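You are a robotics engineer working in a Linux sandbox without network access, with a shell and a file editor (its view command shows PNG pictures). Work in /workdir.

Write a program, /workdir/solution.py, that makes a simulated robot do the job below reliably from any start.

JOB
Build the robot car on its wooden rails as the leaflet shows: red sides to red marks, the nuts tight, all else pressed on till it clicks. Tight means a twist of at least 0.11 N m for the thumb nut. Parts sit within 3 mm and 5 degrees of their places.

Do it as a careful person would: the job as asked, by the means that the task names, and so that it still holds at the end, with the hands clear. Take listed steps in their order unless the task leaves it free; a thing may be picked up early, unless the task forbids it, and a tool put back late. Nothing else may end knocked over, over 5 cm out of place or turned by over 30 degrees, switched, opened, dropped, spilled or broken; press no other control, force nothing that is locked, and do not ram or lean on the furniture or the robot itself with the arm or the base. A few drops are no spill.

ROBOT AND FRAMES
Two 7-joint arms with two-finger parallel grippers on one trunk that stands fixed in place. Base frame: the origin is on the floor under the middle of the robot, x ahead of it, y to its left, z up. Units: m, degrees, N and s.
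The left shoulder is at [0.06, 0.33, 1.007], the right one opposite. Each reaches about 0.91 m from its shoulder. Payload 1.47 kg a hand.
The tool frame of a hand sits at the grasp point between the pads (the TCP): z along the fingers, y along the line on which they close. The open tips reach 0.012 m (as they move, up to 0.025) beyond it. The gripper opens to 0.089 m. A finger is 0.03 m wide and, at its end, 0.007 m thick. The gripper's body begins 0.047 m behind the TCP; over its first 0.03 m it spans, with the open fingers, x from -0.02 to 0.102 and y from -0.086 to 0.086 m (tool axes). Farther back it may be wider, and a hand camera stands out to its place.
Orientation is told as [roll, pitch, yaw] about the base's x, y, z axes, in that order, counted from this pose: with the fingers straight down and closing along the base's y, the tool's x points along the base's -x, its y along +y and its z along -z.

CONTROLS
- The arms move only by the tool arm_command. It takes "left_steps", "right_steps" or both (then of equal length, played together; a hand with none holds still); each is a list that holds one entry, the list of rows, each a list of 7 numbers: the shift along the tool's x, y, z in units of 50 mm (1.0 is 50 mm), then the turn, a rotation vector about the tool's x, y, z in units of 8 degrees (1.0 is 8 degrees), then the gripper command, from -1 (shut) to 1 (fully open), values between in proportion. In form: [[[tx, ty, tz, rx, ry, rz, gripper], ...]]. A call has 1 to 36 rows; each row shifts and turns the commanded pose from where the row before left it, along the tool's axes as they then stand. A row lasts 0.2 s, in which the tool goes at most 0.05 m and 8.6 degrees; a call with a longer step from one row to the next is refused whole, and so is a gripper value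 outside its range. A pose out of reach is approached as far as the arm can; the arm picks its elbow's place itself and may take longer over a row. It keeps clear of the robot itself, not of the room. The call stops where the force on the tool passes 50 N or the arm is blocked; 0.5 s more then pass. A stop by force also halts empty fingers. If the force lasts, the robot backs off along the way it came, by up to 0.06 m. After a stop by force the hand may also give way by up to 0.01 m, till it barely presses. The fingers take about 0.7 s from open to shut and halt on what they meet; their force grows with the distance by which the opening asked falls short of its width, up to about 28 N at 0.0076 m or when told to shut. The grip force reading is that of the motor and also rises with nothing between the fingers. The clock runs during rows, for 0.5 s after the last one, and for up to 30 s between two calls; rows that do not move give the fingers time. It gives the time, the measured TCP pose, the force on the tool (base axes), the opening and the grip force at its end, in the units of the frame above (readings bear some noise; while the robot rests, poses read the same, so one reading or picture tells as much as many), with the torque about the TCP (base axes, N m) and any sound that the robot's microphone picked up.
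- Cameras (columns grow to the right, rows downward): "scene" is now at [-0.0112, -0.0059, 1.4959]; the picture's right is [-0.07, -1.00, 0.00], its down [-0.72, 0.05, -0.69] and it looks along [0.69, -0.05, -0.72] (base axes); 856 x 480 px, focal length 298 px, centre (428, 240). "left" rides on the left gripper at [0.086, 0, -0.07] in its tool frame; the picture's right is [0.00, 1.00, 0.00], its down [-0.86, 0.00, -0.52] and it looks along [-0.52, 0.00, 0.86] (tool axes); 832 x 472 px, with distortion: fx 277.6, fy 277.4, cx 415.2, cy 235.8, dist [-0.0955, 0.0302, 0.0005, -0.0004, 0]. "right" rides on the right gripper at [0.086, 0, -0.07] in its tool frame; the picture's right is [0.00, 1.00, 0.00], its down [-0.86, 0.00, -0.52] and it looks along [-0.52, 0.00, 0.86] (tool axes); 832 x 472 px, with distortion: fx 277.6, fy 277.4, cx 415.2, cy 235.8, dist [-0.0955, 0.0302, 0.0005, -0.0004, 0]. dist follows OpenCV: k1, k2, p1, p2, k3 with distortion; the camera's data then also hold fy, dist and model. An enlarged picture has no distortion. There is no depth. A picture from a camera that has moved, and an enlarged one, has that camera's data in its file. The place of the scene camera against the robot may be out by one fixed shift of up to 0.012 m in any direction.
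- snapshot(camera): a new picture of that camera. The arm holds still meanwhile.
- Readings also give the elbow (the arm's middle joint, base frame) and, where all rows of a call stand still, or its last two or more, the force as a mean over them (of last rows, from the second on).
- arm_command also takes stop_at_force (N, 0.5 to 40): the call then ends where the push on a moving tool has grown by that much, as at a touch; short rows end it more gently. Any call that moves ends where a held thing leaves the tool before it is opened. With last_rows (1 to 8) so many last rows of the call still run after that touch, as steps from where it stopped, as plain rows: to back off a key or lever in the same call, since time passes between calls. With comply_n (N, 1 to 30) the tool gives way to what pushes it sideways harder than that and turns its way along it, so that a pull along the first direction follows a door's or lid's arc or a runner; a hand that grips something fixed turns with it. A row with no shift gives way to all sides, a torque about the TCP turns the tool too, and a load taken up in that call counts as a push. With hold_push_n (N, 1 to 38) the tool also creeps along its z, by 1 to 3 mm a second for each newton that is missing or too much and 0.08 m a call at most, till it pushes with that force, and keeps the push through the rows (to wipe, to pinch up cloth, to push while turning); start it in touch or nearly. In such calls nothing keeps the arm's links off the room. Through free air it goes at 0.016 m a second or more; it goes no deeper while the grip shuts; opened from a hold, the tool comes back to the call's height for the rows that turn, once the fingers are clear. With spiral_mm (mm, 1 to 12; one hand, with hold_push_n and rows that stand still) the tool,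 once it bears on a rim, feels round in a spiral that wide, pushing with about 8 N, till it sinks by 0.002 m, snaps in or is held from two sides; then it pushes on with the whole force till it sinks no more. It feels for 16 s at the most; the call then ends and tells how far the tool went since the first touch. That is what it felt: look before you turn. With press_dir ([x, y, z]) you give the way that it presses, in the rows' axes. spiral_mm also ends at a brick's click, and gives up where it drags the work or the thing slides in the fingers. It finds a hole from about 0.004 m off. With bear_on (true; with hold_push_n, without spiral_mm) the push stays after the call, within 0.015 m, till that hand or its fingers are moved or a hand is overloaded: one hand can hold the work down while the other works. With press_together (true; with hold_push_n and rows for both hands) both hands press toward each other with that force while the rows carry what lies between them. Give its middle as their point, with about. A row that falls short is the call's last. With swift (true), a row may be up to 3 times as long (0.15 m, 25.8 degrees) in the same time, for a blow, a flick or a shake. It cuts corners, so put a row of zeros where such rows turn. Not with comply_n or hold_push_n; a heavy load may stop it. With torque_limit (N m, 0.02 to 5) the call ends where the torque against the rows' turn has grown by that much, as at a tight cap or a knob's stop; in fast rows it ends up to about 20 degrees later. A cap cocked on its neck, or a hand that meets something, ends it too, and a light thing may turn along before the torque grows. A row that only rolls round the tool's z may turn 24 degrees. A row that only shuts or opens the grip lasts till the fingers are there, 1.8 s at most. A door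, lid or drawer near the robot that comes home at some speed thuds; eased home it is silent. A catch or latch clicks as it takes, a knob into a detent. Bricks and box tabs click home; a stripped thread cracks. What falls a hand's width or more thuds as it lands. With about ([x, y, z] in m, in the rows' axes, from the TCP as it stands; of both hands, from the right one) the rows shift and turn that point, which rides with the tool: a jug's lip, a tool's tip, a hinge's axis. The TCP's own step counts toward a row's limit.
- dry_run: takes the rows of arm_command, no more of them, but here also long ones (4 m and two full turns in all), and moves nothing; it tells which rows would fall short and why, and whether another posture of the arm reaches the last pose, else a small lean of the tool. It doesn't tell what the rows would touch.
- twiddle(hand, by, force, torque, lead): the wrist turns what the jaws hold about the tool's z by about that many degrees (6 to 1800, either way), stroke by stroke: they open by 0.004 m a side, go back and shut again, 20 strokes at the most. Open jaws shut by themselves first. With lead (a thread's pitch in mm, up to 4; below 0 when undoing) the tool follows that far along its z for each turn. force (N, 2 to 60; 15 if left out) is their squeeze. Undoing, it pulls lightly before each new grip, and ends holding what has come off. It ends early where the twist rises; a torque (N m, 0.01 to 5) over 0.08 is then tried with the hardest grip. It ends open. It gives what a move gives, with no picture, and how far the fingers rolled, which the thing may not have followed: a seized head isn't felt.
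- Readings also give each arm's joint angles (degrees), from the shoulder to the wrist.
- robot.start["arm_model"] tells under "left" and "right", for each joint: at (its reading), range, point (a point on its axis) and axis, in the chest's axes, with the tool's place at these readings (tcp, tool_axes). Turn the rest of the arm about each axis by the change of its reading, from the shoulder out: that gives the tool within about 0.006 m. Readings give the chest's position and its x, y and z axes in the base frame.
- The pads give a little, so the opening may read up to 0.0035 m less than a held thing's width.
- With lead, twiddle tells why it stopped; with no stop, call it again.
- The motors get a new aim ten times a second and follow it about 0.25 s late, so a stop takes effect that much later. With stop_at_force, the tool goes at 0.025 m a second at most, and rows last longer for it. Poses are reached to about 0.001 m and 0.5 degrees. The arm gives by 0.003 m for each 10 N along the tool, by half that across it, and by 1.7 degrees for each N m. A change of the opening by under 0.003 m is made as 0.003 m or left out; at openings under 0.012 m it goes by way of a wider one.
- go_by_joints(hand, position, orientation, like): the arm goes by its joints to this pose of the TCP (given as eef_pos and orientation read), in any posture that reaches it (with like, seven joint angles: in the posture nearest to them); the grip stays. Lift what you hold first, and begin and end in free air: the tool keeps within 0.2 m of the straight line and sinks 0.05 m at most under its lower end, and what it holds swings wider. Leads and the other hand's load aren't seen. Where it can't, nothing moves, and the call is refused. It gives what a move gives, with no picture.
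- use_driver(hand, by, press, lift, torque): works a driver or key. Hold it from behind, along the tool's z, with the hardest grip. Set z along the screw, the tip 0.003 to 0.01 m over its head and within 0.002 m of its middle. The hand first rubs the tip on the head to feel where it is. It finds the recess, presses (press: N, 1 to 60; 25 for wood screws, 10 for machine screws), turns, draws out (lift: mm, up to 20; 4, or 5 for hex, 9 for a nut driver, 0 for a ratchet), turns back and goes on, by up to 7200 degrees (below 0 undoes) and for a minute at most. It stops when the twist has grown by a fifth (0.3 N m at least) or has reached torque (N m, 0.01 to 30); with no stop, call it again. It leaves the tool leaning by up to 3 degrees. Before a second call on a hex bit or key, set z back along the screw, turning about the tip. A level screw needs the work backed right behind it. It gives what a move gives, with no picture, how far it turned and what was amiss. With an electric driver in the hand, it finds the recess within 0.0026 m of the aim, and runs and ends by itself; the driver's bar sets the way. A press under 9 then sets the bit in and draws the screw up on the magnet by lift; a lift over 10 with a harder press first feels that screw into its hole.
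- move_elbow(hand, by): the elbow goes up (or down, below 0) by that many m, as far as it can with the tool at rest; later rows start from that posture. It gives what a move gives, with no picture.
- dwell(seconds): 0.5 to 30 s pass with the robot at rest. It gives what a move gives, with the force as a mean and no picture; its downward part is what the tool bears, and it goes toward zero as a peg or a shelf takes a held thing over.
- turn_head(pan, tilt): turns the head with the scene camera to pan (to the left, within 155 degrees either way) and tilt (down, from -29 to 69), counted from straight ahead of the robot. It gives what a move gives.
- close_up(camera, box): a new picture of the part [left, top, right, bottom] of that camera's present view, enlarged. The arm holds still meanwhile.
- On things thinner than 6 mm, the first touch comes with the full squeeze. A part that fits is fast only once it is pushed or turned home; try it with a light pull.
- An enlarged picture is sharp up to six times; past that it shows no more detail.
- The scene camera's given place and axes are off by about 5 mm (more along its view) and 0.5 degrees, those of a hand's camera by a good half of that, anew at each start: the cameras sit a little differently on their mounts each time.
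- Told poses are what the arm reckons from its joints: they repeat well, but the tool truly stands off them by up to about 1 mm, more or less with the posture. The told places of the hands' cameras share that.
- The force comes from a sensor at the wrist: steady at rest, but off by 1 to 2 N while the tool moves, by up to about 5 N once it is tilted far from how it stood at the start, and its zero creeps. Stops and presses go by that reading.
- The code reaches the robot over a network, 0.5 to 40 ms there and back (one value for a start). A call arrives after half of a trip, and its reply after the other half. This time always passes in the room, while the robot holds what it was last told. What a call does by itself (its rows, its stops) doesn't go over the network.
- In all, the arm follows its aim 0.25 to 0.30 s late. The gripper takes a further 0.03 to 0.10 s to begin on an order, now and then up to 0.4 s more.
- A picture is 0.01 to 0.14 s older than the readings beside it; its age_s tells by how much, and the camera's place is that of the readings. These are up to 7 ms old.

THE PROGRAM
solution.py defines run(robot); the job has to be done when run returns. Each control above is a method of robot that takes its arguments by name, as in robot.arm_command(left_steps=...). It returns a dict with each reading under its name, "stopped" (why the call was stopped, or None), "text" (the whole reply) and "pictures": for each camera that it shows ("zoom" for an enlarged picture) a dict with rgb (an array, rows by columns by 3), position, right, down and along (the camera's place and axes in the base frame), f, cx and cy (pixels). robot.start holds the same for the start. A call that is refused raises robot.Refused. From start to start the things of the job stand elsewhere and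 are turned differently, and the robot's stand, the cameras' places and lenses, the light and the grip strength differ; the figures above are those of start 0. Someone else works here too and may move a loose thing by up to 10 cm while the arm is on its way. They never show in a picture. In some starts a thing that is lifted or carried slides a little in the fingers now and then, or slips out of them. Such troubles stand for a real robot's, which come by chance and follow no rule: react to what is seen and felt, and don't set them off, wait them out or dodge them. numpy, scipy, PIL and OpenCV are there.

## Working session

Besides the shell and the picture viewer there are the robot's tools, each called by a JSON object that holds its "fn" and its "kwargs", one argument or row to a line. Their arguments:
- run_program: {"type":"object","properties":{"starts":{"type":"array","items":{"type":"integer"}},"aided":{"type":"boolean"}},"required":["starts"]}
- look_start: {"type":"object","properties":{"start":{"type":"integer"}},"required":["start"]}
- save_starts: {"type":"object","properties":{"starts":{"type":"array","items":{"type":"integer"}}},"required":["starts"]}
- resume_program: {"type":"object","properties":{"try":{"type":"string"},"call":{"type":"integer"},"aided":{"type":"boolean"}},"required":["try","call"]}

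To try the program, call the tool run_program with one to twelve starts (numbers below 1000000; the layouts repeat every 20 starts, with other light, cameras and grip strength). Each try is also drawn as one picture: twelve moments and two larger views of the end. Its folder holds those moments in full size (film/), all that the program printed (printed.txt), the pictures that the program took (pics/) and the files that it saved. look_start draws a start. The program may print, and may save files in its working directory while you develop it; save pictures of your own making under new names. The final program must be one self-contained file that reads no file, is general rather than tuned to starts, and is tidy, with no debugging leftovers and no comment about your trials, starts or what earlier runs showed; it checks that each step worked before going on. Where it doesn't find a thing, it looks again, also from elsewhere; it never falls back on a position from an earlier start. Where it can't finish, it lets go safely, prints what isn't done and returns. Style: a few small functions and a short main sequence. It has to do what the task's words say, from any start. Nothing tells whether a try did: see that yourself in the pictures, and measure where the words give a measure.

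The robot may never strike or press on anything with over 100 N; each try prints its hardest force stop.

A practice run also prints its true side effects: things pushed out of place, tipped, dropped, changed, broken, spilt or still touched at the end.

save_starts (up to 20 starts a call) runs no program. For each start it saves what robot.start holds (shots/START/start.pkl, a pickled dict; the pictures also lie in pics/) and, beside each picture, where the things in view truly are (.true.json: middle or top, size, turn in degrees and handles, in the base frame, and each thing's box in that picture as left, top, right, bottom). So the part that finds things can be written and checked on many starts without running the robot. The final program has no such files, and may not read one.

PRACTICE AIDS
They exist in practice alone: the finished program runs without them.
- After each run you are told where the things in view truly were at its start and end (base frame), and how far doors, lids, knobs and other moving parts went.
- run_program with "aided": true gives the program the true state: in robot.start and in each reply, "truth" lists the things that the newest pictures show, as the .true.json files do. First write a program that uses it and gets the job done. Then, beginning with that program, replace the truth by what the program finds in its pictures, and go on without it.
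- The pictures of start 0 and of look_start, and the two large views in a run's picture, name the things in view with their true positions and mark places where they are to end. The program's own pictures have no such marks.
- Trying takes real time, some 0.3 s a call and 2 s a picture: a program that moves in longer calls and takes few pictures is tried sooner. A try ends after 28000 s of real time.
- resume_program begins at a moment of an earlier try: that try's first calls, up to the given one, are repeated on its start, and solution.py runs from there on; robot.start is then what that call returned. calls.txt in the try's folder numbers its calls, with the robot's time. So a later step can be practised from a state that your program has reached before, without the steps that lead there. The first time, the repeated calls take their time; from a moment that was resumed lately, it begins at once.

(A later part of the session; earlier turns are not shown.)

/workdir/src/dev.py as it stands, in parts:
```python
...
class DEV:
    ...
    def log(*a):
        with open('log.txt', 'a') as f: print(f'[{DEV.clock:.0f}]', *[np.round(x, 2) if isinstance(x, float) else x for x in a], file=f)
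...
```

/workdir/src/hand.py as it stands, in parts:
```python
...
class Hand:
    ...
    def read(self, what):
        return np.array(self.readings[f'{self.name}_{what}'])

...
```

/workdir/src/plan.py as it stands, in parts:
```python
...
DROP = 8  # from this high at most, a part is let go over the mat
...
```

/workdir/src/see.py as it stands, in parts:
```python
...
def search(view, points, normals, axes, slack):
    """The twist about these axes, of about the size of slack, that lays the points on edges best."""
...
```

{"fn": "run_program", "kwargs": {
  "starts": [44,45,46,47,48,49,50]
}}

```text
start 44: the program ran to its end; ended at 1718 s after 930 calls; force stops 0; side effects: none; picture: runs/032_start44/film.png
truly, at the start (base frame, m): gear motor middle [0.607, 0.085, 0.762], turned 177.0 degrees; gear motor middle [0.606, -0.195, 0.762], turned 3.0 degrees; long spacer middle [0.712, 0.08, 0.769], turned -90.0 degrees; long spacer middle [0.712, -0.19, 0.769], turned -90.0 degrees; long spacer middle [0.712, 0.13, 0.769], turned -90.0 degrees; long spacer middle [0.712, -0.24, 0.769], turned -90.0 degrees; upper deck middle [0.774, 0.235, 0.77], turned -90.0 degrees; motor strap middle [0.587, 0.15, 0.763], turned -90.0 degrees; motor strap middle [0.587, -0.26, 0.763], turned -90.0 degrees; green power pack middle [0.652, -0.27, 0.765], turned -90.0 degrees; motor driver unit middle [0.652, 0.16, 0.764], turned -90.0 degrees; headlight bar middle [0.586, -0.355, 0.764], turned -90.0 degrees; thumb nut middle [0.747, -0.32, 0.757], turned -90.0 degrees; thumb nut middle [0.747, -0.37, 0.757], turned -90.0 degrees; thumb nut middle [0.697, -0.32, 0.757], turned -90.0 degrees; thumb nut middle [0.697, -0.37, 0.757], turned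 -90.0 degrees
truly, at the end (base frame, m): gear motor middle [0.757, -0.014, 0.795], turned 91.0 degrees; gear motor middle [0.757, -0.095, 0.795], turned 90.0 degrees; long spacer middle [0.673, -0.01, 0.802], turned -77.0 degrees; long spacer middle [0.602, -0.155, 0.757], turned -120.0 degrees; long spacer middle [0.801, -0.017, 0.802], turned -100.0 degrees; long spacer middle [0.801, -0.093, 0.802], turned -81.0 degrees; upper deck middle [0.736, -0.055, 0.827], turned -90.0 degrees; motor strap middle [0.759, -0.02, 0.798], turned -90.0 degrees; motor strap middle [0.759, -0.09, 0.798], turned -90.0 degrees; green power pack middle [0.703, -0.055, 0.799], turned -90.0 degrees; motor driver unit middle [0.668, -0.055, 0.799], turned -89.0 degrees; headlight bar middle [0.636, -0.056, 0.798], turned -89.0 degrees; thumb nut middle [0.673, -0.01, 0.833], turned -109.0 degrees; thumb nut middle [0.673, -0.1, 0.833], turned -81.0 degrees; thumb nut middle [0.793, -0.024, 0.83], turned -70.0 degrees; thumb nut middle [0.801, -0.093, 0.833], turned -102.0 degrees
drop:range(0,20,2)
FAILED 10 spacer too many attempts

start 45: the program ran to its end; ended at 3162 s after 1770 calls; force stops 0; side effects: none; picture: runs/032_start45/film.png
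truly, at the start (base frame, m): gear motor middle [0.607, 0.085, 0.762], turned 177.0 degrees; gear motor middle [0.606, -0.195, 0.762], turned 3.0 degrees; long spacer middle [0.712, 0.08, 0.769], turned -90.0 degrees; long spacer middle [0.712, -0.19, 0.769], turned -90.0 degrees; long spacer middle [0.712, 0.13, 0.769], turned -90.0 degrees; long spacer middle [0.712, -0.24, 0.769], turned -90.0 degrees; upper deck middle [0.774, 0.235, 0.77], turned -90.0 degrees; motor strap middle [0.587, 0.15, 0.763], turned -90.0 degrees; motor strap middle [0.587, -0.26, 0.763], turned -90.0 degrees; green power pack middle [0.652, -0.27, 0.765], turned -90.0 degrees; motor driver unit middle [0.652, 0.16, 0.764], turned -90.0 degrees; headlight bar middle [0.586, -0.355, 0.764], turned -90.0 degrees; thumb nut middle [0.747, -0.32, 0.757], turned -90.0 degrees; thumb nut middle [0.747, -0.37, 0.757], turned -90.0 degrees; thumb nut middle [0.697, -0.32, 0.757], turned -90.0 degrees; thumb nut middle [0.697, -0.37, 0.757], turned -90.0 degrees
truly, at the end (base frame, m): gear motor middle [0.755, -0.015, 0.795], turned -123.0 degrees; gear motor middle [0.755, -0.095, 0.795], turned -59.0 degrees; long spacer middle [0.672, -0.01, 0.802], turned -90.0 degrees; long spacer middle [0.671, -0.1, 0.802], turned -102.0 degrees; long spacer middle [0.8, -0.018, 0.802], turned -87.0 degrees; long spacer middle [0.799, -0.093, 0.802], turned -97.0 degrees; upper deck middle [0.735, -0.056, 0.827], turned -90.0 degrees; motor strap middle [0.758, -0.02, 0.798], turned -90.0 degrees; motor strap middle [0.757, -0.09, 0.798], turned -90.0 degrees; green power pack middle [0.702, -0.055, 0.799], turned -90.0 degrees; motor driver unit middle [0.667, -0.055, 0.799], turned -90.0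 degrees; headlight bar middle [0.634, -0.055, 0.798], turned -90.0 degrees; thumb nut middle [0.799, -0.094, 0.829], turned -164.0 degrees; thumb nut middle [0.747, -0.37, 0.757], turned -90.0 degrees; thumb nut middle [0.8, -0.018, 0.829], turned -149.0 degrees; thumb nut middle [0.698, -0.373, 0.757], turned -83.0 degrees
full
FAILED 13 thumb nut too many attempts

start 46: the program ran to its end; ended at 2432 s after 1169 calls; force stops 0; side effects: none; picture: runs/032_start46/film.png
truly, at the start (base frame, m): gear motor middle [0.606, 0.085, 0.762], turned 177.0 degrees; gear motor middle [0.606, -0.195, 0.762], turned 3.0 degrees; long spacer middle [0.712, 0.08, 0.769], turned -90.0 degrees; long spacer middle [0.712, -0.19, 0.769], turned -90.0 degrees; long spacer middle [0.712, 0.13, 0.769], turned -90.0 degrees; long spacer middle [0.712, -0.24, 0.769], turned -90.0 degrees; upper deck middle [0.774, 0.235, 0.77], turned -90.0 degrees; motor strap middle [0.587, 0.15, 0.763], turned -90.0 degrees; motor strap middle [0.587, -0.26, 0.763], turned -90.0 degrees; green power pack middle [0.652, -0.27, 0.765], turned -90.0 degrees; motor driver unit middle [0.652, 0.16, 0.764], turned -90.0 degrees; headlight bar middle [0.586, -0.355, 0.764], turned -90.0 degrees; thumb nut middle [0.747, -0.32, 0.757], turned -90.0 degrees; thumb nut middle [0.747, -0.37, 0.757], turned -90.0 degrees; thumb nut middle [0.697, -0.32, 0.757], turned -90.0 degrees; thumb nut middle [0.697, -0.37, 0.757], turned -90.0 degrees
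truly, at the end (base frame, m): gear motor middle [0.757, -0.014, 0.795], turned 91.0 degrees; gear motor middle [0.757, -0.096, 0.795], turned 91.0 degrees; long spacer middle [0.673, -0.01, 0.802], turned -28.0 degrees; long spacer middle [0.674, -0.101, 0.802], turned -113.0 degrees; long spacer middle [0.801, -0.017, 0.802], turned -68.0 degrees; long spacer middle [0.802, -0.093, 0.802], turned -96.0 degrees; upper deck middle [0.737, -0.055, 0.827], turned -89.0 degrees; motor strap middle [0.759, -0.02, 0.798], turned -90.0 degrees; motor strap middle [0.759, -0.09, 0.798], turned -90.0 degrees; green power pack middle [0.703, -0.055, 0.799], turned -90.0 degrees; motor driver unit middle [0.668, -0.055, 0.799], turned -90.0 degrees; headlight bar middle [0.636, -0.056, 0.798], turned -90.0 degrees; thumb nut middle [0.801, -0.093, 0.833], turned -95.0 degrees; thumb nut middle [0.673, -0.01, 0.833], turned -96.0 degrees; thumb nut middle [0.801, -0.017, 0.833], turned -104.0 degrees; thumb nut middle [0.6, -0.155, 0.761], turned 149.0 degrees
drop:range(1,20,2)
FAILED 15 thumb nut too many attempts

start 47: the program ran to its end; ended at 1945 s after 1042 calls; force stops 0; side effects: none; picture: runs/032_start47/film.png
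truly, at the start (base frame, m): gear motor middle [0.607, 0.085, 0.762], turned 177.0 degrees; gear motor middle [0.606, -0.195, 0.762], turned 3.0 degrees; long spacer middle [0.712, 0.08, 0.769], turned -90.0 degrees; long spacer middle [0.712, -0.19, 0.769], turned -90.0 degrees; long spacer middle [0.712, 0.13, 0.769], turned -90.0 degrees; long spacer middle [0.712, -0.24, 0.769], turned -90.0 degrees; upper deck middle [0.774, 0.235, 0.77], turned -90.0 degrees; motor strap middle [0.587, 0.15, 0.763], turned -90.0 degrees; motor strap middle [0.587, -0.26, 0.763], turned -90.0 degrees; green power pack middle [0.652, -0.27, 0.765], turned -90.0 degrees; motor driver unit middle [0.652, 0.16, 0.764], turned -90.0 degrees; headlight bar middle [0.586, -0.355, 0.764], turned -90.0 degrees; thumb nut middle [0.747, -0.32, 0.757], turned -90.0 degrees; thumb nut middle [0.747, -0.37, 0.757], turned -90.0 degrees; thumb nut middle [0.697, -0.32, 0.757], turned -90.0 degrees; thumb nut middle [0.697, -0.37, 0.757], turned -90.0 degrees
truly, at the end (base frame, m): gear motor middle [0.756, -0.014, 0.795], turned 90.0 degrees; gear motor middle [0.757, -0.095, 0.797], turned 103.0 degrees; long spacer middle [0.673, -0.01, 0.802], turned -78.0 degrees; long spacer middle [0.673, -0.1, 0.802], turned 144.0 degrees; long spacer middle [0.801, -0.016, 0.802], turned -92.0 degrees; long spacer middle [0.801, -0.092, 0.802], turned -63.0 degrees; upper deck middle [0.737, -0.055, 0.828], turned -90.0 degrees; motor strap middle [0.758, -0.019, 0.798], turned -90.0 degrees; motor strap middle [0.603, -0.136, 0.757], turned -90.0 degrees; green power pack middle [0.703, -0.055, 0.799], turned -90.0 degrees; motor driver unit middle [0.668, -0.055, 0.799], turned -90.0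 degrees; headlight bar middle [0.635, -0.055, 0.798], turned -89.0 degrees; thumb nut middle [0.672, -0.01, 0.833], turned -77.0 degrees; thumb nut middle [0.673, -0.1, 0.833], turned -93.0 degrees; thumb nut middle [0.8, -0.016, 0.833], turned -69.0 degrees; thumb nut middle [0.801, -0.092, 0.833], turned -63.0 degrees
drop:range(0,20,2)
FAILED 3 strap too many attempts

start 48: the program ran to its end; ended at 3289 s after 1684 calls; force stops 0; side effects: none; picture: runs/032_start48/film.png
truly, at the start (base frame, m): gear motor middle [0.606, 0.085, 0.762], turned 177.0 degrees; gear motor middle [0.606, -0.195, 0.762], turned 3.0 degrees; long spacer middle [0.712, 0.08, 0.769], turned -90.0 degrees; long spacer middle [0.712, -0.19, 0.769], turned -90.0 degrees; long spacer middle [0.712, 0.13, 0.769], turned -90.0 degrees; long spacer middle [0.712, -0.24, 0.769], turned -90.0 degrees; upper deck middle [0.774, 0.235, 0.77], turned -90.0 degrees; motor strap middle [0.587, 0.15, 0.763], turned -90.0 degrees; motor strap middle [0.587, -0.26, 0.763], turned -90.0 degrees; green power pack middle [0.652, -0.27, 0.765], turned -90.0 degrees; motor driver unit middle [0.652, 0.16, 0.764], turned -90.0 degrees; headlight bar middle [0.586, -0.355, 0.764], turned -90.0 degrees; thumb nut middle [0.747, -0.32, 0.757], turned -90.0 degrees; thumb nut middle [0.747, -0.37, 0.757], turned -90.0 degrees; thumb nut middle [0.697, -0.32, 0.757], turned -90.0 degrees; thumb nut middle [0.697, -0.37, 0.757], turned -90.0 degrees
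truly, at the end (base frame, m): gear motor middle [0.755, -0.012, 0.795], turned 91.0 degrees; gear motor middle [0.756, -0.094, 0.796], turned 90.0 degrees; long spacer middle [0.672, -0.099, 0.802], turned 111.0 degrees; long spacer middle [0.672, -0.009, 0.802], turned -109.0 degrees; long spacer middle [0.8, -0.015, 0.802], turned -67.0 degrees; long spacer middle [0.8, -0.091, 0.802], turned -84.0 degrees; upper deck middle [0.736, -0.053, 0.827], turned -89.0 degrees; motor strap middle [0.757, -0.018, 0.798], turned -90.0 degrees; motor strap middle [0.601, 0.046, 0.757], turned -90.0 degrees; green power pack middle [0.702, -0.054, 0.799], turned -89.0 degrees; motor driver unit middle [0.667, -0.054, 0.799], turned -90.0 degrees; headlight bar middle [0.634, -0.054, 0.798], turned -89.0 degrees; thumb nut middle [0.8, -0.091, 0.833], turned -48.0 degrees; thumb nut middle [0.672, -0.099, 0.833], turned -22.0 degrees; thumb nut middle [0.799, -0.015, 0.833], turned -91.0 degrees; thumb nut middle [0.671, -0.009, 0.833], turned -90.0 degrees
drop:range(1,20,2)
FAILED 3 strap too many attempts
FAILED 13 thumb nut too many attempts
FAILED 17 antenna too many attempts

start 49: the program ran to its end; ended at 1972 s after 1076 calls; force stops 0; side effects: none; picture: runs/032_start49/film.png
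truly, at the start (base frame, m): gear motor middle [0.607, 0.085, 0.762], turned 177.0 degrees; gear motor middle [0.606, -0.195, 0.762], turned 3.0 degrees; long spacer middle [0.712, 0.08, 0.769], turned -90.0 degrees; long spacer middle [0.712, -0.19, 0.769], turned -90.0 degrees; long spacer middle [0.712, 0.13, 0.769], turned -90.0 degrees; long spacer middle [0.712, -0.24, 0.769], turned -90.0 degrees; upper deck middle [0.774, 0.235, 0.77], turned -90.0 degrees; motor strap middle [0.587, 0.15, 0.763], turned -90.0 degrees; motor strap middle [0.587, -0.26, 0.763], turned -90.0 degrees; green power pack middle [0.652, -0.27, 0.765], turned -90.0 degrees; motor driver unit middle [0.652, 0.16, 0.764], turned -90.0 degrees; headlight bar middle [0.586, -0.355, 0.764], turned -90.0 degrees; thumb nut middle [0.747, -0.32, 0.757], turned -90.0 degrees; thumb nut middle [0.747, -0.37, 0.757], turned -90.0 degrees; thumb nut middle [0.697, -0.32, 0.757], turned -90.0 degrees; thumb nut middle [0.697, -0.37, 0.757], turned -90.0 degrees
truly, at the end (base frame, m): gear motor middle [0.757, -0.015, 0.795], turned 90.0 degrees; gear motor middle [0.757, -0.096, 0.795], turned 89.0 degrees; long spacer middle [0.673, -0.011, 0.802], turned -89.0 degrees; long spacer middle [0.673, -0.101, 0.802], turned -111.0 degrees; long spacer middle [0.801, -0.018, 0.802], turned -86.0 degrees; long spacer middle [0.802, -0.093, 0.802], turned -89.0 degrees; upper deck middle [0.737, -0.056, 0.827], turned -90.0 degrees; motor strap middle [0.759, -0.021, 0.798], turned -90.0 degrees; motor strap middle [0.76, -0.091, 0.798], turned -90.0 degrees; green power pack middle [0.703, -0.056, 0.799], turned -90.0 degrees; motor driver unit middle [0.668, -0.056, 0.799], turned -89.0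 degrees; headlight bar middle [0.636, -0.056, 0.798], turned -90.0 degrees; thumb nut middle [0.802, -0.094, 0.829], turned -161.0 degrees; thumb nut middle [0.674, -0.101, 0.829], turned -155.0 degrees; thumb nut middle [0.801, -0.018, 0.829], turned -154.0 degrees; thumb nut middle [0.673, -0.011, 0.829], turned -148.0 degrees
full

start 50: the program ran to its end; ended at 1951 s after 1085 calls; force stops 1, the hardest at 50 N; side effects: none; picture: runs/032_start50/film.png
truly, at the start (base frame, m): gear motor middle [0.606, 0.085, 0.762], turned 177.0 degrees; gear motor middle [0.606, -0.195, 0.762], turned 3.0 degrees; long spacer middle [0.712, 0.08, 0.769], turned -90.0 degrees; long spacer middle [0.712, -0.19, 0.769], turned -90.0 degrees; long spacer middle [0.712, 0.13, 0.769], turned -90.0 degrees; long spacer middle [0.712, -0.24, 0.769], turned -90.0 degrees; upper deck middle [0.774, 0.235, 0.77], turned -90.0 degrees; motor strap middle [0.587, 0.15, 0.763], turned -90.0 degrees; motor strap middle [0.587, -0.26, 0.763], turned -90.0 degrees; green power pack middle [0.652, -0.27, 0.765], turned -90.0 degrees; motor driver unit middle [0.652, 0.16, 0.764], turned -90.0 degrees; headlight bar middle [0.586, -0.355, 0.764], turned -90.0 degrees; thumb nut middle [0.747, -0.32, 0.757], turned -90.0 degrees; thumb nut middle [0.747, -0.37, 0.757], turned -90.0 degrees; thumb nut middle [0.697, -0.32, 0.757], turned -90.0 degrees; thumb nut middle [0.697, -0.37, 0.757], turned -90.0 degrees
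truly, at the end (base frame, m): gear motor middle [0.756, -0.015, 0.795], turned 90.0 degrees; gear motor middle [0.756, -0.096, 0.795], turned 89.0 degrees; long spacer middle [0.672, -0.011, 0.802], turned -90.0 degrees; long spacer middle [0.672, -0.101, 0.802], turned -101.0 degrees; long spacer middle [0.8, -0.017, 0.802], turned -84.0 degrees; long spacer middle [0.8, -0.093, 0.802], turned -101.0 degrees; upper deck middle [0.736, -0.056, 0.827], turned -90.0 degrees; motor strap middle [0.758, -0.02, 0.798], turned -90.0 degrees; motor strap middle [0.758, -0.09, 0.798], turned -90.0 degrees; green power pack middle [0.702, -0.056, 0.799], turned -90.0 degrees; motor driver unit middle [0.667, -0.056, 0.799], turned -90.0 degrees; headlight bar middle [0.635, -0.056, 0.798], turned -90.0 degrees; thumb nut middle [0.8, -0.093, 0.829], turned -139.0 degrees; thumb nut middle [0.672, -0.101, 0.829], turned -152.0 degrees; thumb nut middle [0.8, -0.017, 0.829], turned -130.0 degrees; thumb nut middle [0.672, -0.011, 0.829], turned -158.0 degrees
full
```

```bash
cd /workdir; cat > dev/summ.py <<'E'
import sys,glob,re
for d in sorted(glob.glob(f'/workdir/runs/{sys.argv[1]}*')):
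    L=open(d+'/log.txt').read(); print(d.split('/')[-1], re.search(r'MODE (.*)',L).group(1) if 'MODE' in L else '', re.findall(r'wall.*',L)[-1])
    for k,blk in re.findall(r'=== (\d+) (.*?)(?====|\Z)',L,re.S):
        ev=[]
        for l in blk.splitlines():
            m=re.search(r'\] (TROUBLE|DROP|FAILED) (.*)',l)
            if m:
                t=m.group(2)
                if m.group(1)=='DROP': ev.append('DROP'+re.sub(r'\.\d*','',re.sub(r'\s+',' ',t[t.index('['):])))
                elif m.group(1)=='FAILED': ev.append('FAILED')
                elif 'injected' not in t:
                    for key,short in [('has moved','moved'),('in the way','way'),('not in the fingers','notin'),('stuck','stuck'),('gone from','gone'),('as it should','skew'),('place of','noplace'),('click','noclick'),('not go in','nogo'),('not sit in its','nosit'),('no way','noway'),('slipped','SLIP'),('between the','nutout'),('tight','loose'),('reach','reach')]:
                        if key in t: t=short; break
                    ev.append(t[:50])
            elif re.search(r'\]\s+down',l): ev.append('put')
        if ev: print('  ',k,' '.join(ev))
E
python3 dev/summ.py 032
```

```text
032_start44 drop:range(0,20,2) wall 1921 cpu 537 MB 572
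   0 DROP[36 40 75 ] put
   2 DROP[-129 204 76]
   4 DROP[ -63 -215 78]
   6 DROP[-121 -231 76] put put put
   8 DROP[ 81 -38 82] noway
   10 DROP[-27 -90 82] put put put put put put put put FAILED
   12 DROP[ -22 -265 70]
   14 DROP[ 16 -218 70]
   16 DROP[ 5 0 64]
   18 DROP[56 77 48]
032_start45 full wall 3765 cpu 482 MB 566
   13 loose nogo put nogo put nogo put nogo put nogo put nogo put nogo put nogo put nogo put nogo put nogo put nogo put nogo put nogo put nogo put FAILED
032_start46 drop:range(1,20,2) wall 2784 cpu 975 MB 579
   1 moved DROP[ 2 -65 74] put
   3 DROP[-11 -86 76]
   5 DROP[-55 47 76] put noclick put
   7 DROP[81 38 70] noway noway noway
   9 DROP[-47 45 76] SLIP SLIP
   11 DROP[-53 0 70]
   13 DROP[ 81 -38 69]
   15 way way way way SLIP put put moved moved FAILED
   17 DROP[ 87 -196 106 ] put noplace put noplace put noplace
   19 DROP[ 57 -77 11 ]
032_start47 drop:range(0,20,2) wall 2151 cpu 636 MB 579
   0 DROP[36 40 75 ] put way put
   2 DROP[-131 205 76]
   3 SLIP put put put SLIP put put put put FAILED
   4 DROP[ -65 -214 76] put SLIP put put
   6 DROP[-120 -231 75]
   8 DROP[ 81 -38 81]
   10 DROP[-46 -45 82]
   12 DROP[ -21 -265 69]
   14 DROP[ 17 -217 69]
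   16 DROP[ 5 -0 64] put
   18 DROP[57 77 48]
032_start48 drop:range(1,20,2) wall 3875 cpu 1067 MB 584
   1 DROP[ -55 -102 75]
   3 DROP[-11 -86 76] put put put notin put put put put FAILED
   5 DROP[-55 47 77 ] put
   7 DROP[81 38 70] noway noway noway noway
   9 DROP[-47 45 76] SLIP
   10 moved put put put
   11 DROP[-53 -0 70]
   13 DROP[ 81 -38 64] nogo put nogo put nogo put nogo put nogo put nogo put nogo put nogo put FAILED
   15 DROP[-47 -45 58] put
   17 DROP[ 87 -195 106] put noway noplace put noplace put noplace put noplace put noplace put noplace put FAILED
   19 DROP[ 57 -77 11 ]
032_start49 full wall 2533 cpu 243 MB 546
   12 SLIP
032_start50 full wall 2606 cpu 237 MB 535
   0 moved
```

```bash
cd /workdir; awk '/=== 12/,/=== 14/' runs/032_start45/log.txt | grep -n "" | sed -n '1,140p' | cut -c1-170 | awk 'NR<20 || (NR>32 && NR<125)'
```

```text
1:[533] === 12 call 321 wall 668 cpu 122 MB 484
2:[536] find thumb nut 98 6  0.97[ 698. -320.  757.] 0.91[ 698. -370.  758.] 0.88[ 748. -320.  757.] 0.86[ 748. -370.  756.]
3:[544]  inspect 100 [0.79, 0.77, 0.69] [ 698.34 -320.42  757.1 ] up +z tilt 0 x@-73 0.71
4:[544]   plan right 0.24 w 18.5 at (695,-321,783 lean 32 yaw 2 roll 0) to seat (798,-17,855 lean 32 yaw 0 roll 0)
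5:[551]   look 102 [0.12 0.15 0.1 ] 0.97
6:[554]   gripped 18.9 18.5 27.8 [0.1 1.5 0.8] [0.26 0.01 0.18]
7:[560]   slid 103 [ 0.35  0.07 -0.05  0.03 -0.68 -0.04] 0.94
8:[560]   sight 103 car [719.34 -55.18 783.23   0.01  -0.06  -0.24] 0.77 119 off [ 1.57 -0.71 25.47 -0.03  0.68  0.28]
9:[563]   slid 104 [ 0.11  0.02 -0.12  0.01 -0.33 -0.01] 1.0
10:[563]   sight 104 car [719.3  -55.08 783.2   -0.01  -0.07  -0.3 ] 0.77 111 off [-0.14  0.22 14.53 -0.05  0.53 -0.14]
11:[567]   short [0.3  0.64 7.32]
12:[567]   short [0.3  0.64 7.32]
13:[568]   short [0.45 0.94 5.82]
14:[569]   short [0.5  1.04 5.83]
15:[571]    dry right hand would fall short: row 1, 2, 9 (row 1: the arm is stretched; short by 0.003 m and 15.0 degrees; no clear posture reaches the last pose from here
16:[571]    dry right hand would fall short: row 1, 9 (row 1: the arm is stretched; short by 0.002 m and 9.0 degrees; no clear posture reaches the last pose from here; it
17:[571]    dry right hand would fall short: row 1, 8 (row 1: the arm is stretched; short by 0.001 m and 7.0 degrees; no clear posture reaches the last pose from here; it
18:[571]   screw 23.18 56 (794,-20,855 lean 40 yaw 23 roll 0)
19:[583]   stroke [-0.04] [-1.1  0.2 -0.1] 18.4 [ 0.05 -0.3   0.31]
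33:[713]   stroke [-0.02] [0.7 0.8 0.9] 18.9 [ 0.15 -0.    0.91]
34:[722]   stroke [-0.05] [-1.2  0.4  0.5] 18.9 [ 0.25 -0.    0.41]
35:[731]   stroke [-0.02] [0.2 0.3 0.9] 18.4 [ 0.85 -0.3  -0.09]
36:[739]   stroke [-0.01] [0.  0.7 0.7] 18.4 [-0.05 -0.8  -0.69]
37:[747]   stroke [-0.03] [-0.2  0.5  0.8] 18.4 [ 0.35 -0.    0.51]
38:[756]   stroke [-0.07] [-1.3  0.7  0.6] 18.9 [ 0.15 -0.   -0.89]
39:[764]   stroke [-0.08] [-1.4  1.1  1.2] 18.9 [ 1.05 -0.4   0.31]
40:[772]   stroke [-0.06] [0.4 1.1 1.2] 18.9 [ 0.05  0.5  -0.09]
41:[780]   stroke [0.05] [-2.   0.6 -1.1] 18.9 [ 0.15 -0.7   0.01]
42:[798]   stroke [-0.02 -0.07 -0.1  -0.05  0.01  0.13  0.    0.01 -0.02  0.01 -0.02] [-1.1  1.4  1. ] 18.4 [ 0.15 -0.2   0.31]
43:[807]   stroke [-0.04] [-1.4  0.4  0.4] 18.9 [ 0.65 -0.2  -0.09]
44:[815]   stroke [-0.07] [-0.8  1.7  1.4] 18.9 [-0.35  0.1   0.31]
45:[824]   stroke [-0.02] [-1.   1.2  1.2] 18.9 [ 0.05 -0.    0.61]
46:[832]   stroke [-0.1] [-1.4  1.5  0.4] 18.9 [-0.15  0.1  -0.09]
47:[842]   stroke [-0.06] [-0.2  1.5  0.7] 18.9 [-0.25 -0.1   0.31]
48:[850]   stroke [0.] [-1.7  1.9  1.3] 18.9 [-0.15  0.1  -0.09]
49:[859]   stroke [0.05] [ 0.1 -1.2 -1.6] 18.9 [ 0.55 -0.2   0.91]
50:[876]   stroke [ 0.02 -0.01 -0.04 -0.05 -0.12 -0.06  0.01  0.06  0.03  0.01  0.02] [-1.5  0.9  1.1] 18.9 [-0.55  0.2  -0.39]
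51:[884]   stroke [-0.02] [-1.8  1.2  1.2] 18.9 [-0.15 -0.1  -0.09]
52:[892]   stroke [0.02] [-5.1  0.9  2.7] 18.9 [-1.05  0.7   2.01]
53:[909]   stroke [ 0.05  0.04 -0.03 -0.06 -0.07 -0.14 -0.01  0.03  0.03  0.06  0.03] [-0.7  1.   1.1] 18.9 [ 0.65 -0.5   0.41]
54:[917]   stroke [0.01] [-1.8  1.8  1.1] 18.9 [-0.25 -0.    0.01]
55:[926]   stroke [0.04] [-1.1 -0.5 -1.1] 18.9 [-0.25 -0.    1.01]
56:[944]   stroke [ 0.04  0.01  0.   -0.05 -0.04 -0.04 -0.09 -0.07  0.06  0.14  0.11] [0.6 5.3 1. ] 18.9 [-0.55 -0.4   0.71]
57:[954]   stroke [0.01] [-1.5  1.9  0.5] 18.9 [-0.85 -0.    0.41]
58:[959]   check 105 [ 0.65  0.58  1.19 -0.14  0.3  -0.02] 0.91 car [719.16 -56.38 783.46   0.     0.    -0.37] 0.93
59:[959] === 13 call 560 wall 1302 cpu 134 MB 484
60:[963] find thumb nut 106 9  0.90[ 748. -320.  757.] 0.93[ 698. -370.  758.] 0.83[ 748. -370.  757.] 0.59[ 525. -320.  759.]
61:[976]  inspect 108 [0.79, 0.77, 0.7] [ 748.09 -320.22  755.78] up +z tilt 0 x@-69 0.71
62:[976]   plan right 0.12 w 18.5 at (745,-321,781 lean 32 yaw 6 roll 0) to seat (797,-95,854 lean 32 yaw -0 roll -0)
63:[982]   look 110 [-0.1  -0.15  0.09] 0.98
64:[985]   gripped 18.9 18.5 27.8 [0.2 1.5 1. ] [ 0.22 -0.22  0.23]
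65:[990]   slid 111 [ 0.5   0.02 -0.68 -0.08 -0.93 -0.04] 0.98
66:[990]   sight 111 car [719.49 -55.7  783.5    0.01  -0.03  -0.37] 0.73 99 off [-0.03 -0.92 26.19 -0.07  1.04 -0.2 ]
67:[993]   slid 112 [ 0.07  0.03 -0.07 -0.   -0.17 -0.01] 0.97
68:[993]   sight 112 car [719.36 -55.22 783.28   0.    -0.03  -0.52] 0.89 89 off [ 0.51 -0.41 14.18 -0.11  0.22  0.44]
69:[997]   short [-0.31  0.4   7.28]
70:[997]   short [-0.31  0.4   7.28]
71:[998]   short [0.25 0.04 4.99]
72:[999]   short [0.25 0.04 4.9 ]
73:[1001]     r {'stop_at_force': 4} [796.62 -93.74 857.41] F [0.5 1.2 1.6] T [-0.18  0.09 -0.13] gap 18.9 in row 4 (right hand): the force on the tool changed by as much
74:[1001]    dry right hand would fall short: row 9 (row 9: joint 1 at its end (1 is at the shoulder); short by 0.002 m and 18.0 degrees; no clear posture reaches the las
75:[1001]    dry right hand would fall short: row 9 (row 9: joint 1 at its end (1 is at the shoulder); short by 0.002 m and 14.0 degrees; another posture of the arm reach
76:[1001]    dry right hand would fall short: row 8 (row 8: joint 1 at its end (1 is at the shoulder); short by 0.002 m and 10.0 degrees; another posture of the arm reach
77:[1001]    dry right hand would fall short: row 8 (row 8: joint 1 at its end (1 is at the shoulder); short by 0.001 m and 6.0 degrees; another posture of the arm reache
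78:[1001]   screw 18.21 48 (797,-95,855 lean 32 yaw 18 roll 0)
79:[1011]   stroke [-0.05] [-4.5  3.4  1. ] 18.4 [-0.63 -0.24 -0.55]
80:[1019]   stroke [-0.03] [2.6 1.  0.8] 18.9 [ 0.27 -0.54  0.05]
81:[1027]   stroke [-0.08] [-0.8  0.3  0.9] 18.9 [ 0.17 -0.34  0.15]
82:[1034]   stroke [-0.03] [2.2 1.8 1.2] 18.4 [-0.03 -0.54  0.45]
83:[1041]   stroke [-0.07] [1.7 0.9 1.2] 18.9 [ 0.77 -0.54 -0.15]
84:[1048]   stroke [-0.08] [-1.  2.  1.] 18.9 [ 0.27 -0.44  0.15]
85:[1055]   stroke [-0.04] [2.  0.9 0.8] 18.4 [ 0.77 -0.64 -0.25]
86:[1063]   stroke [-0.04] [2.4 1.9 1.5] 18.9 [ 0.57 -0.54  0.15]
87:[1070]   stroke [-0.02] [4.6 0.2 1. ] 18.9 [ 0.07 -0.04 -0.55]
88:[1077]   stroke [-0.11] [-0.8  2.7  1.5] 18.4 [-0.23 -0.24  0.45]
89:[1084]   stroke [-0.07] [4.5 0.6 1.6] 18.9 [ 0.67 -0.84  0.15]
90:[1092]   stroke [-0.04] [2.6 0.6 1.6] 18.9 [ 0.27  0.06 -0.15]
91:[1100]   stroke [-0.1] [-1.   0.8  1.4] 18.4 [-0.03 -0.24 -0.05]
92:[1107]   stroke [-0.1] [1.3 0.1 2.1] 18.9 [ 0.27 -0.54 -0.05]
93:[1114]   stroke [-0.09] [1.3 0.8 1.1] 18.9 [ 0.67  0.26 -0.25]
94:[1121]   stroke [-0.07] [2.  1.  1.4] 18.4 [ 0.47 -0.34 -0.05]
95:[1129]   stroke [-0.05] [3.1 2.1 1. ] 18.4 [ 0.27 -0.44 -0.05]
96:[1136]   stroke [-0.09] [-0.7  1.1  1.3] 18.9 [-0.13 -0.34  0.05]
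97:[1143]   stroke [-0.09] [1.5 1.1 1.2] 18.9 [ 0.57 -0.64 -0.15]
98:[1150]   stroke [-0.09] [-1.8  2.   1.5] 18.9 [-0.23 -0.24 -0.95]
99:[1157]   stroke [-0.09] [1.7 0.8 1.3] 18.9 [-0.03  0.36 -0.35]
100:[1165]   stroke [-0.08] [-0.2  1.4  1.2] 18.4 [-0.63 -0.24  0.15]
101:[1172]   stroke [-0.09] [1.3 0.6 1.2] 18.4 [ 0.27 -0.14 -0.45]
102:[1179]   stroke [-0.05] [2.8 2.2 1.5] 18.9 [-0.23 -0.34  0.15]
103:[1187]   stroke [-0.05] [ 0.3  0.5 -0.9] 18.9 [0.77 0.06 0.05]
104:[1195]   stroke [-0.12] [1.9 1.3 1.1] 18.9 [ 0.17 -0.64 -0.65]
105:[1202]   stroke [0.] [ 0.3 -0.5  1.7] 18.9 [-0.13 -0.54 -0.35]
106:[1218]   stroke [-0.02 -0.07 -0.07 -0.08 -0.05 -0.02  0.   -0.02 -0.03 -0.06 -0.01] [0.3 3.7 1.5] 18.9 [-0.93 -0.14  0.65]
107:[1226]   stroke [-0.05] [1.  1.5 1.3] 18.9 [-0.43 -0.04 -0.55]
108:[1233]   stroke [-0.03] [-0.4  1.1  1.3] 18.9 [-0.63  0.06  0.15]
109:[1240]   stroke [-0.01] [-0.8  0.2  1.6] 18.9 [-1.13  0.16  0.25]
110:[1256]   stroke [ 0.02 -0.04 -0.06 -0.08 -0.09 -0.07  0.    0.02  0.03  0.03  0.05] [2.  1.4 1.3] 18.9 [-0.23 -0.24 -0.15]
111:[1263]   stroke [0.07] [-1.1 -0.2  1.2] 18.9 [-0.13 -0.24  0.05]
112:[1279]   stroke [ 0.   -0.02 -0.04 -0.04 -0.07 -0.12 -0.03  0.04  0.05  0.05  0.02] [-0.6  1.   1.3] 18.9 [-0.23 -0.24  0.05]
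113:[1286]   stroke [0.06] [-1.5 -0.3  1.7] 18.9 [-0.93  0.16 -0.05]
114:[1302]   stroke [ 0.01  0.   -0.03 -0.05 -0.03 -0.07 -0.09 -0.05  0.04  0.06  0.06] [-1.1  0.4  1.6] 18.9 [-0.73 -0.14 -0.15]
115:[1310]   stroke [0.07] [-1.3  0.5  1.1] 18.9 [-0.83  0.06 -0.45]
116:[1326]   stroke [-0.09  0.    0.01 -0.02 -0.04 -0.03 -0.09 -0.14  0.    0.06  0.08] [-0.9  0.8  1.3] 18.9 [ 0.37 -0.14  0.35]
117:[1333]   stroke [0.08] [-1.2  0.4  1. ] 18.9 [-0.53  0.36  0.05]
118:[1350]   stroke [-0.13 -0.06 -0.05 -0.01  0.02 -0.03  0.   -0.07 -0.09  0.01  0.07] [2.  1.6 1.1] 18.4 [-0.23  0.16  0.15]
119:[1357]   stroke [0.04] [-1.2  0.4  2. ] 18.4 [-0.43  0.06 -0.05]
120:[1373]   stroke [-0.13 -0.07 -0.03  0.05 -0.01 -0.02 -0.05 -0.02 -0.08 -0.03  0.05] [-0.4  1.2  1.6] 18.4 [-0.13 -0.14  0.45]
121:[1380]   stroke [0.1] [-0.9  0.4  1.7] 18.4 [-0.03  0.26  0.05]
122:[1396]   stroke [-0.05 -0.13 -0.06 -0.02  0.03 -0.02  0.   -0.03 -0.07 -0.06  0.04] [-1.   0.7  1.4] 18.4 [-0.13  0.26 -0.25]
123:[1403]   stroke [-0.02] [-2.   0.3  1.8] 18.4 [-0.13 -0.14  0.35]
124:[1410]   stroke [-0.03] [-2.2  0.9  1.6] 18.4 [-0.63  0.06 -0.25]
```

```bash
cd /workdir; ls dev/ | tr '\n' ' '; grep -l twiddle runs/*/calls.txt | head; for r in runs/01[6-9]* runs/020*; do echo $r $(wc -l < $r/log.txt); done; tail -45 runs/019*/log.txt | cut -c1-200
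```

```text
ba.py base.py bench.py cam.py cases.pkl cases.py colstat.py confuse.py dropmont.py drops.pkl drops.py dv.py ed.py fit005.pkl go.py ins.py loadv.py measure.py mix.py models.py mont.py shorts.py src_024 src_030 steps.py summ.py t_car.py t_clutter.py t_deck.py t_drops.py t_graph.py t_hunt.py t_locate.py t_masks.py t_plan.py t_survey.py t_wheel.py vp.py x_drop.py x_look.py x_servo.py x_skip.py runs/019_start3/calls.txt
runs/016_start3 105
runs/017_start3 1
runs/018_start3 20
runs/019_start3 48
runs/020_start3 12
left_eef_pos: [0.6438, 0.1949, 0.989]
left_orientation: [-0.1, 19.8, 179.9]
left_wrist_force: [0.9, -0.4, 0.0]
left_mean force: [0.68, -0.25, 0.24]
left_wrist_torque: [0.09, 0.14, 0.01]
left_finger_gap: 0.0377
left_grip_force: 0.0
left_joint angles: [22.8, 11.0, -9.1, 106.4, -4.5, 43.6, 16.9]
left_elbow: [0.1609, 0.2961, 1.285]
right_eef_pos: [0.7969, -0.0954, 0.8553]
right_orientation: [-0.1, 32.6, -141.9]
right_wrist_force: [0.2, 0.2, 0.0]
right_mean force: [-0.01, 0.21, -0.12]
right_wrist_torque: [-0.05, 0.02, 0.0]
right_finger_gap: 0.0259
right_grip_force: 0.1
right_joint angles: [5.6, 50.7, 14.7, 74.4, 5.4, 26.2, -30.3]
right_elbow: [0.316, -0.2911, 1.1529]
chest position: [0.0002, -0.0, 1.007]
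chest axes: [[1.0, 0.0, 0.0], [0.0, 1.0, 0.0], [0.0, 0.0, 1.0]]
head pan, tilt: [2.2, 40.0]
[684] shut [ 0.   -0.01 -0.02 -0.03]
[689] 35.21 0.02 [ 0.    0.01  0.   -0.01] 18.9 -77.0
[694] 32.21 0.05 [0.04 0.04 0.03 0.02] 18.9 -77.0
[699] 29.21 0.03 [ 0.01  0.02  0.02 -0.01] 18.5 -77.0
[704] 26.21 0.06 [0.05 0.03 0.02 0.03] 18.5 -79.0
[710] 23.21 0.07 [0.05 0.04 0.04 0.03] 18.5 -82.0
[715] 20.21 0.07 [0.07 0.05 0.06 0.05] 18.5 -84.0
[720] 17.21 0.14 [0.09 0.09 0.08 0.09] 18.5 -87.0
[725] 14.21 0.1 [0.07 0.06 0.07 0.04] 18.5 -89.0
[730] 11.21 0.06 [0.03 0.05 0.05 0.05] 18.5 -91.0
[735] 8.21 0.1 [0.05 0.06 0.05 0.06] 18.5 -94.0
[740] 5.21 0.13 [0.06 0.06 0.07 0.05] 18.5 -96.0
[745] 2.21 0.13 [0.12 0.06 0.08 0.06] 18.9 -98.0
[750] -0.79 0.14 [0.07 0.07 0.07 0.06] 18.9 -101.0
[755] -3.79 0.13 [0.08 0.06 0.08 0.07] 18.9 -101.0
[761] -6.79 0.06 [0.07 0.05 0.07 0.06] 18.9 -102.0
[766] -9.79 0.08 [0.05 0.03 0.04 0.03] 18.9 -102.0
[771] -12.79 0.1 [0.06 0.07 0.06 0.06] 18.9 -103.0
[776] -15.79 0.08 [0.07 0.05 0.04 0.04] 18.9 -103.0
[781] -18.79 0.05 [0.05 0.05 0.05 0.05] 18.9 -103.0
[786] -21.79 0.04 [0.03 0.04 0.02 0.03] 18.9 -103.0
[791] open [-0.01 -0.01 -0.02 -0.02 -0.02 -0.03 -0.03 -0.03]
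[803] 10 {'stopped': None, 'clock': 807.2, 'right_eef_pos': [0.7961, -0.0935, 0.856], 'right_orientation': [-6.1, 32.0, -171.9], 'right_wrist_force': [0.4, 0.1, -0.2], 'right_mean force': [0.39, -0.2,
[803] -10 {'stopped': None, 'clock': 812.2, 'right_eef_pos': [0.7967, -0.0946, 0.8562], 'right_orientation': [0.1, 32.3, -160.3], 'right_wrist_force': [0.2, -0.1, -0.3], 'right_mean force': [0.27, 0.3
```

```bash
cd /workdir; for s in 49 50; do grep -E "screw|stroke \[.* .* .*\] \[.*\] .* \[|=== 1[2-5]" runs/032_start$s/log.txt | awk '/stroke/{n=gsub(/ +/," "); if (n<18) next} {print}' | cut -c1-110; done
```

```text
[535] === 12 call 322 wall 696 cpu 128 MB 485
[613]   screw 23.25 56 (792,-20,855 lean 40 yaw 23 roll 0)
[682] stroke [ 0.05 0.06 0.05 0.02 0.02 0.02 -0.01 0. 0.05 0.03 0.01] [-0.8 -2.1 0. ] 18.9 [ 0.17 -0.01 1.29]
[837] stroke [0.16 0.18 0.2 0.19 0.16 0.14 0.12 0.08 0.06 0.1 0.15] [-0.4 -3.4 0.8] 18.5 [ 0.37 -0.61 -0.31]
[849] === 13 call 498 wall 1194 cpu 160 MB 546
[888]   screw 18.29 64 (796,-95,856 lean 32 yaw 18 roll 0)
[1139] stroke [0.11 0.12 0.11 0.07 0.04 0.04 0.1 0.11 0.13 0.09 0.08] [-0.3 1.7 0.2] 18.9 [-0.45 0.14 0.12]
[1165] stroke [0.2 0.16 0.14 0.12 0.08 0.09 0. 0.14 0.14 0.13 0.15] [-1.4 -1.8 0. ] 18.9 [ 0.05 0.14 -0.08]
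[1178] === 14 call 672 wall 1549 cpu 172 MB 546
[1218]   screw 28.44 64 (665,-14,855 lean 40 yaw 28 roll 0)
[1441] stroke [0.2 0.13 0.16 0.06 0.05 0.04 0.02 0.04 0.11 0.08 0.05] [-2.7 -0.1 1.8] 18.9 [-1.52 0.93 1. ]
[1454] === 15 call 809 wall 1906 cpu 184 MB 546
[1499]   screw 20.92 64 (667,-102,855 lean 32 yaw 21 roll -0)
[1741] stroke [0.14 0.12 0.1 0.03 0.04 0.04 0.11 0.1 0.12 0.09 0.11] [2.6 3.5 0.4] 18.9 [-0.68 0.51 -0.84]
[558] === 12 call 338 wall 722 cpu 133 MB 535
[598]   screw 23.44 56 (792,-20,855 lean 40 yaw 23 roll 0)
[661] stroke [0.02 0.02 0.02 0. 0.01 0.01 0.02 0.05 0.02 0.01 0.01] [ 3.5 1. -1.7] 18.4 [ 0.17 -0.5 0.27]
[822] stroke [0.05 0.11 0.11 0.12 0.07 0.09 0.07 0.05 0.07 0.06 0.13] [ 2.5 -1.9 -1.6] 18.9 [ 0.37 -0.5 0.27]
[846] stroke [0.08 0.06 0.1 0.11 0.14 0.1 0.09 0.11 0.08 0.07 0.14] [-0.3 0. -1.5] 18.4 [-0.43 -0.6 -0.13]
[872] stroke [0.07 0.08 0.11 0.15 0.14 0.23 0.14 0.12 0.09 0.06 0.08] [-0.3 0.8 -1.6] 18.4 [ 0.47 -0.9 0.37]
[885] === 13 call 531 wall 1241 cpu 146 MB 535
[927]   screw 18.27 64 (795,-94,855 lean 32 yaw 18 roll -0)
[1121] stroke [0.02 0.1 0.06 0.15 0.21 0.12 0.15 0.07 0.04 0.12 0.14] [ 1. 3.5 -1.3] 18.4 [-1.15 0.49 -0.44]
[1135] === 14 call 659 wall 1533 cpu 161 MB 535
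[1177]   screw 28.58 64 (665,-14,854 lean 40 yaw 28 roll 0)
[1376] stroke [ 0.05 0.13 0.19 0.1 0.09 0.11 0.05 -0.02 0.05 0.11 0.12] [ 0.3 0.9 -1.7] 18.9 [-0.64 0.58 0.27]
[1388] === 15 call 788 wall 1897 cpu 174 MB 535
[1439]   screw 21.63 64 (666,-101,855 lean 32 yaw 21 roll -0)
[1632] stroke [0.03 0.04 0.08 0.13 0.09 0.08 0.05 0.07 0.04 0.05 0.13] [ 1.4 4.3 -1.9] 18.4 [-0.83 0.27 -0.47]
[1658] stroke [0.06 0.06 0.04 0.06 0.09 0.09 0.08 0.04 0.06 0. 0.05] [ 1.1 0.7 -2. ] 18.4 [-0.73 0.17 -0.77]
[1725] stroke [ 0.17 0.1 0.11 0.04 -0.02 0.08 0.09 0.11 0.09 0.07 0.02] [ 1. 0.3 -1.7] 18.9 [-0.63 -0.03 0.13]
```

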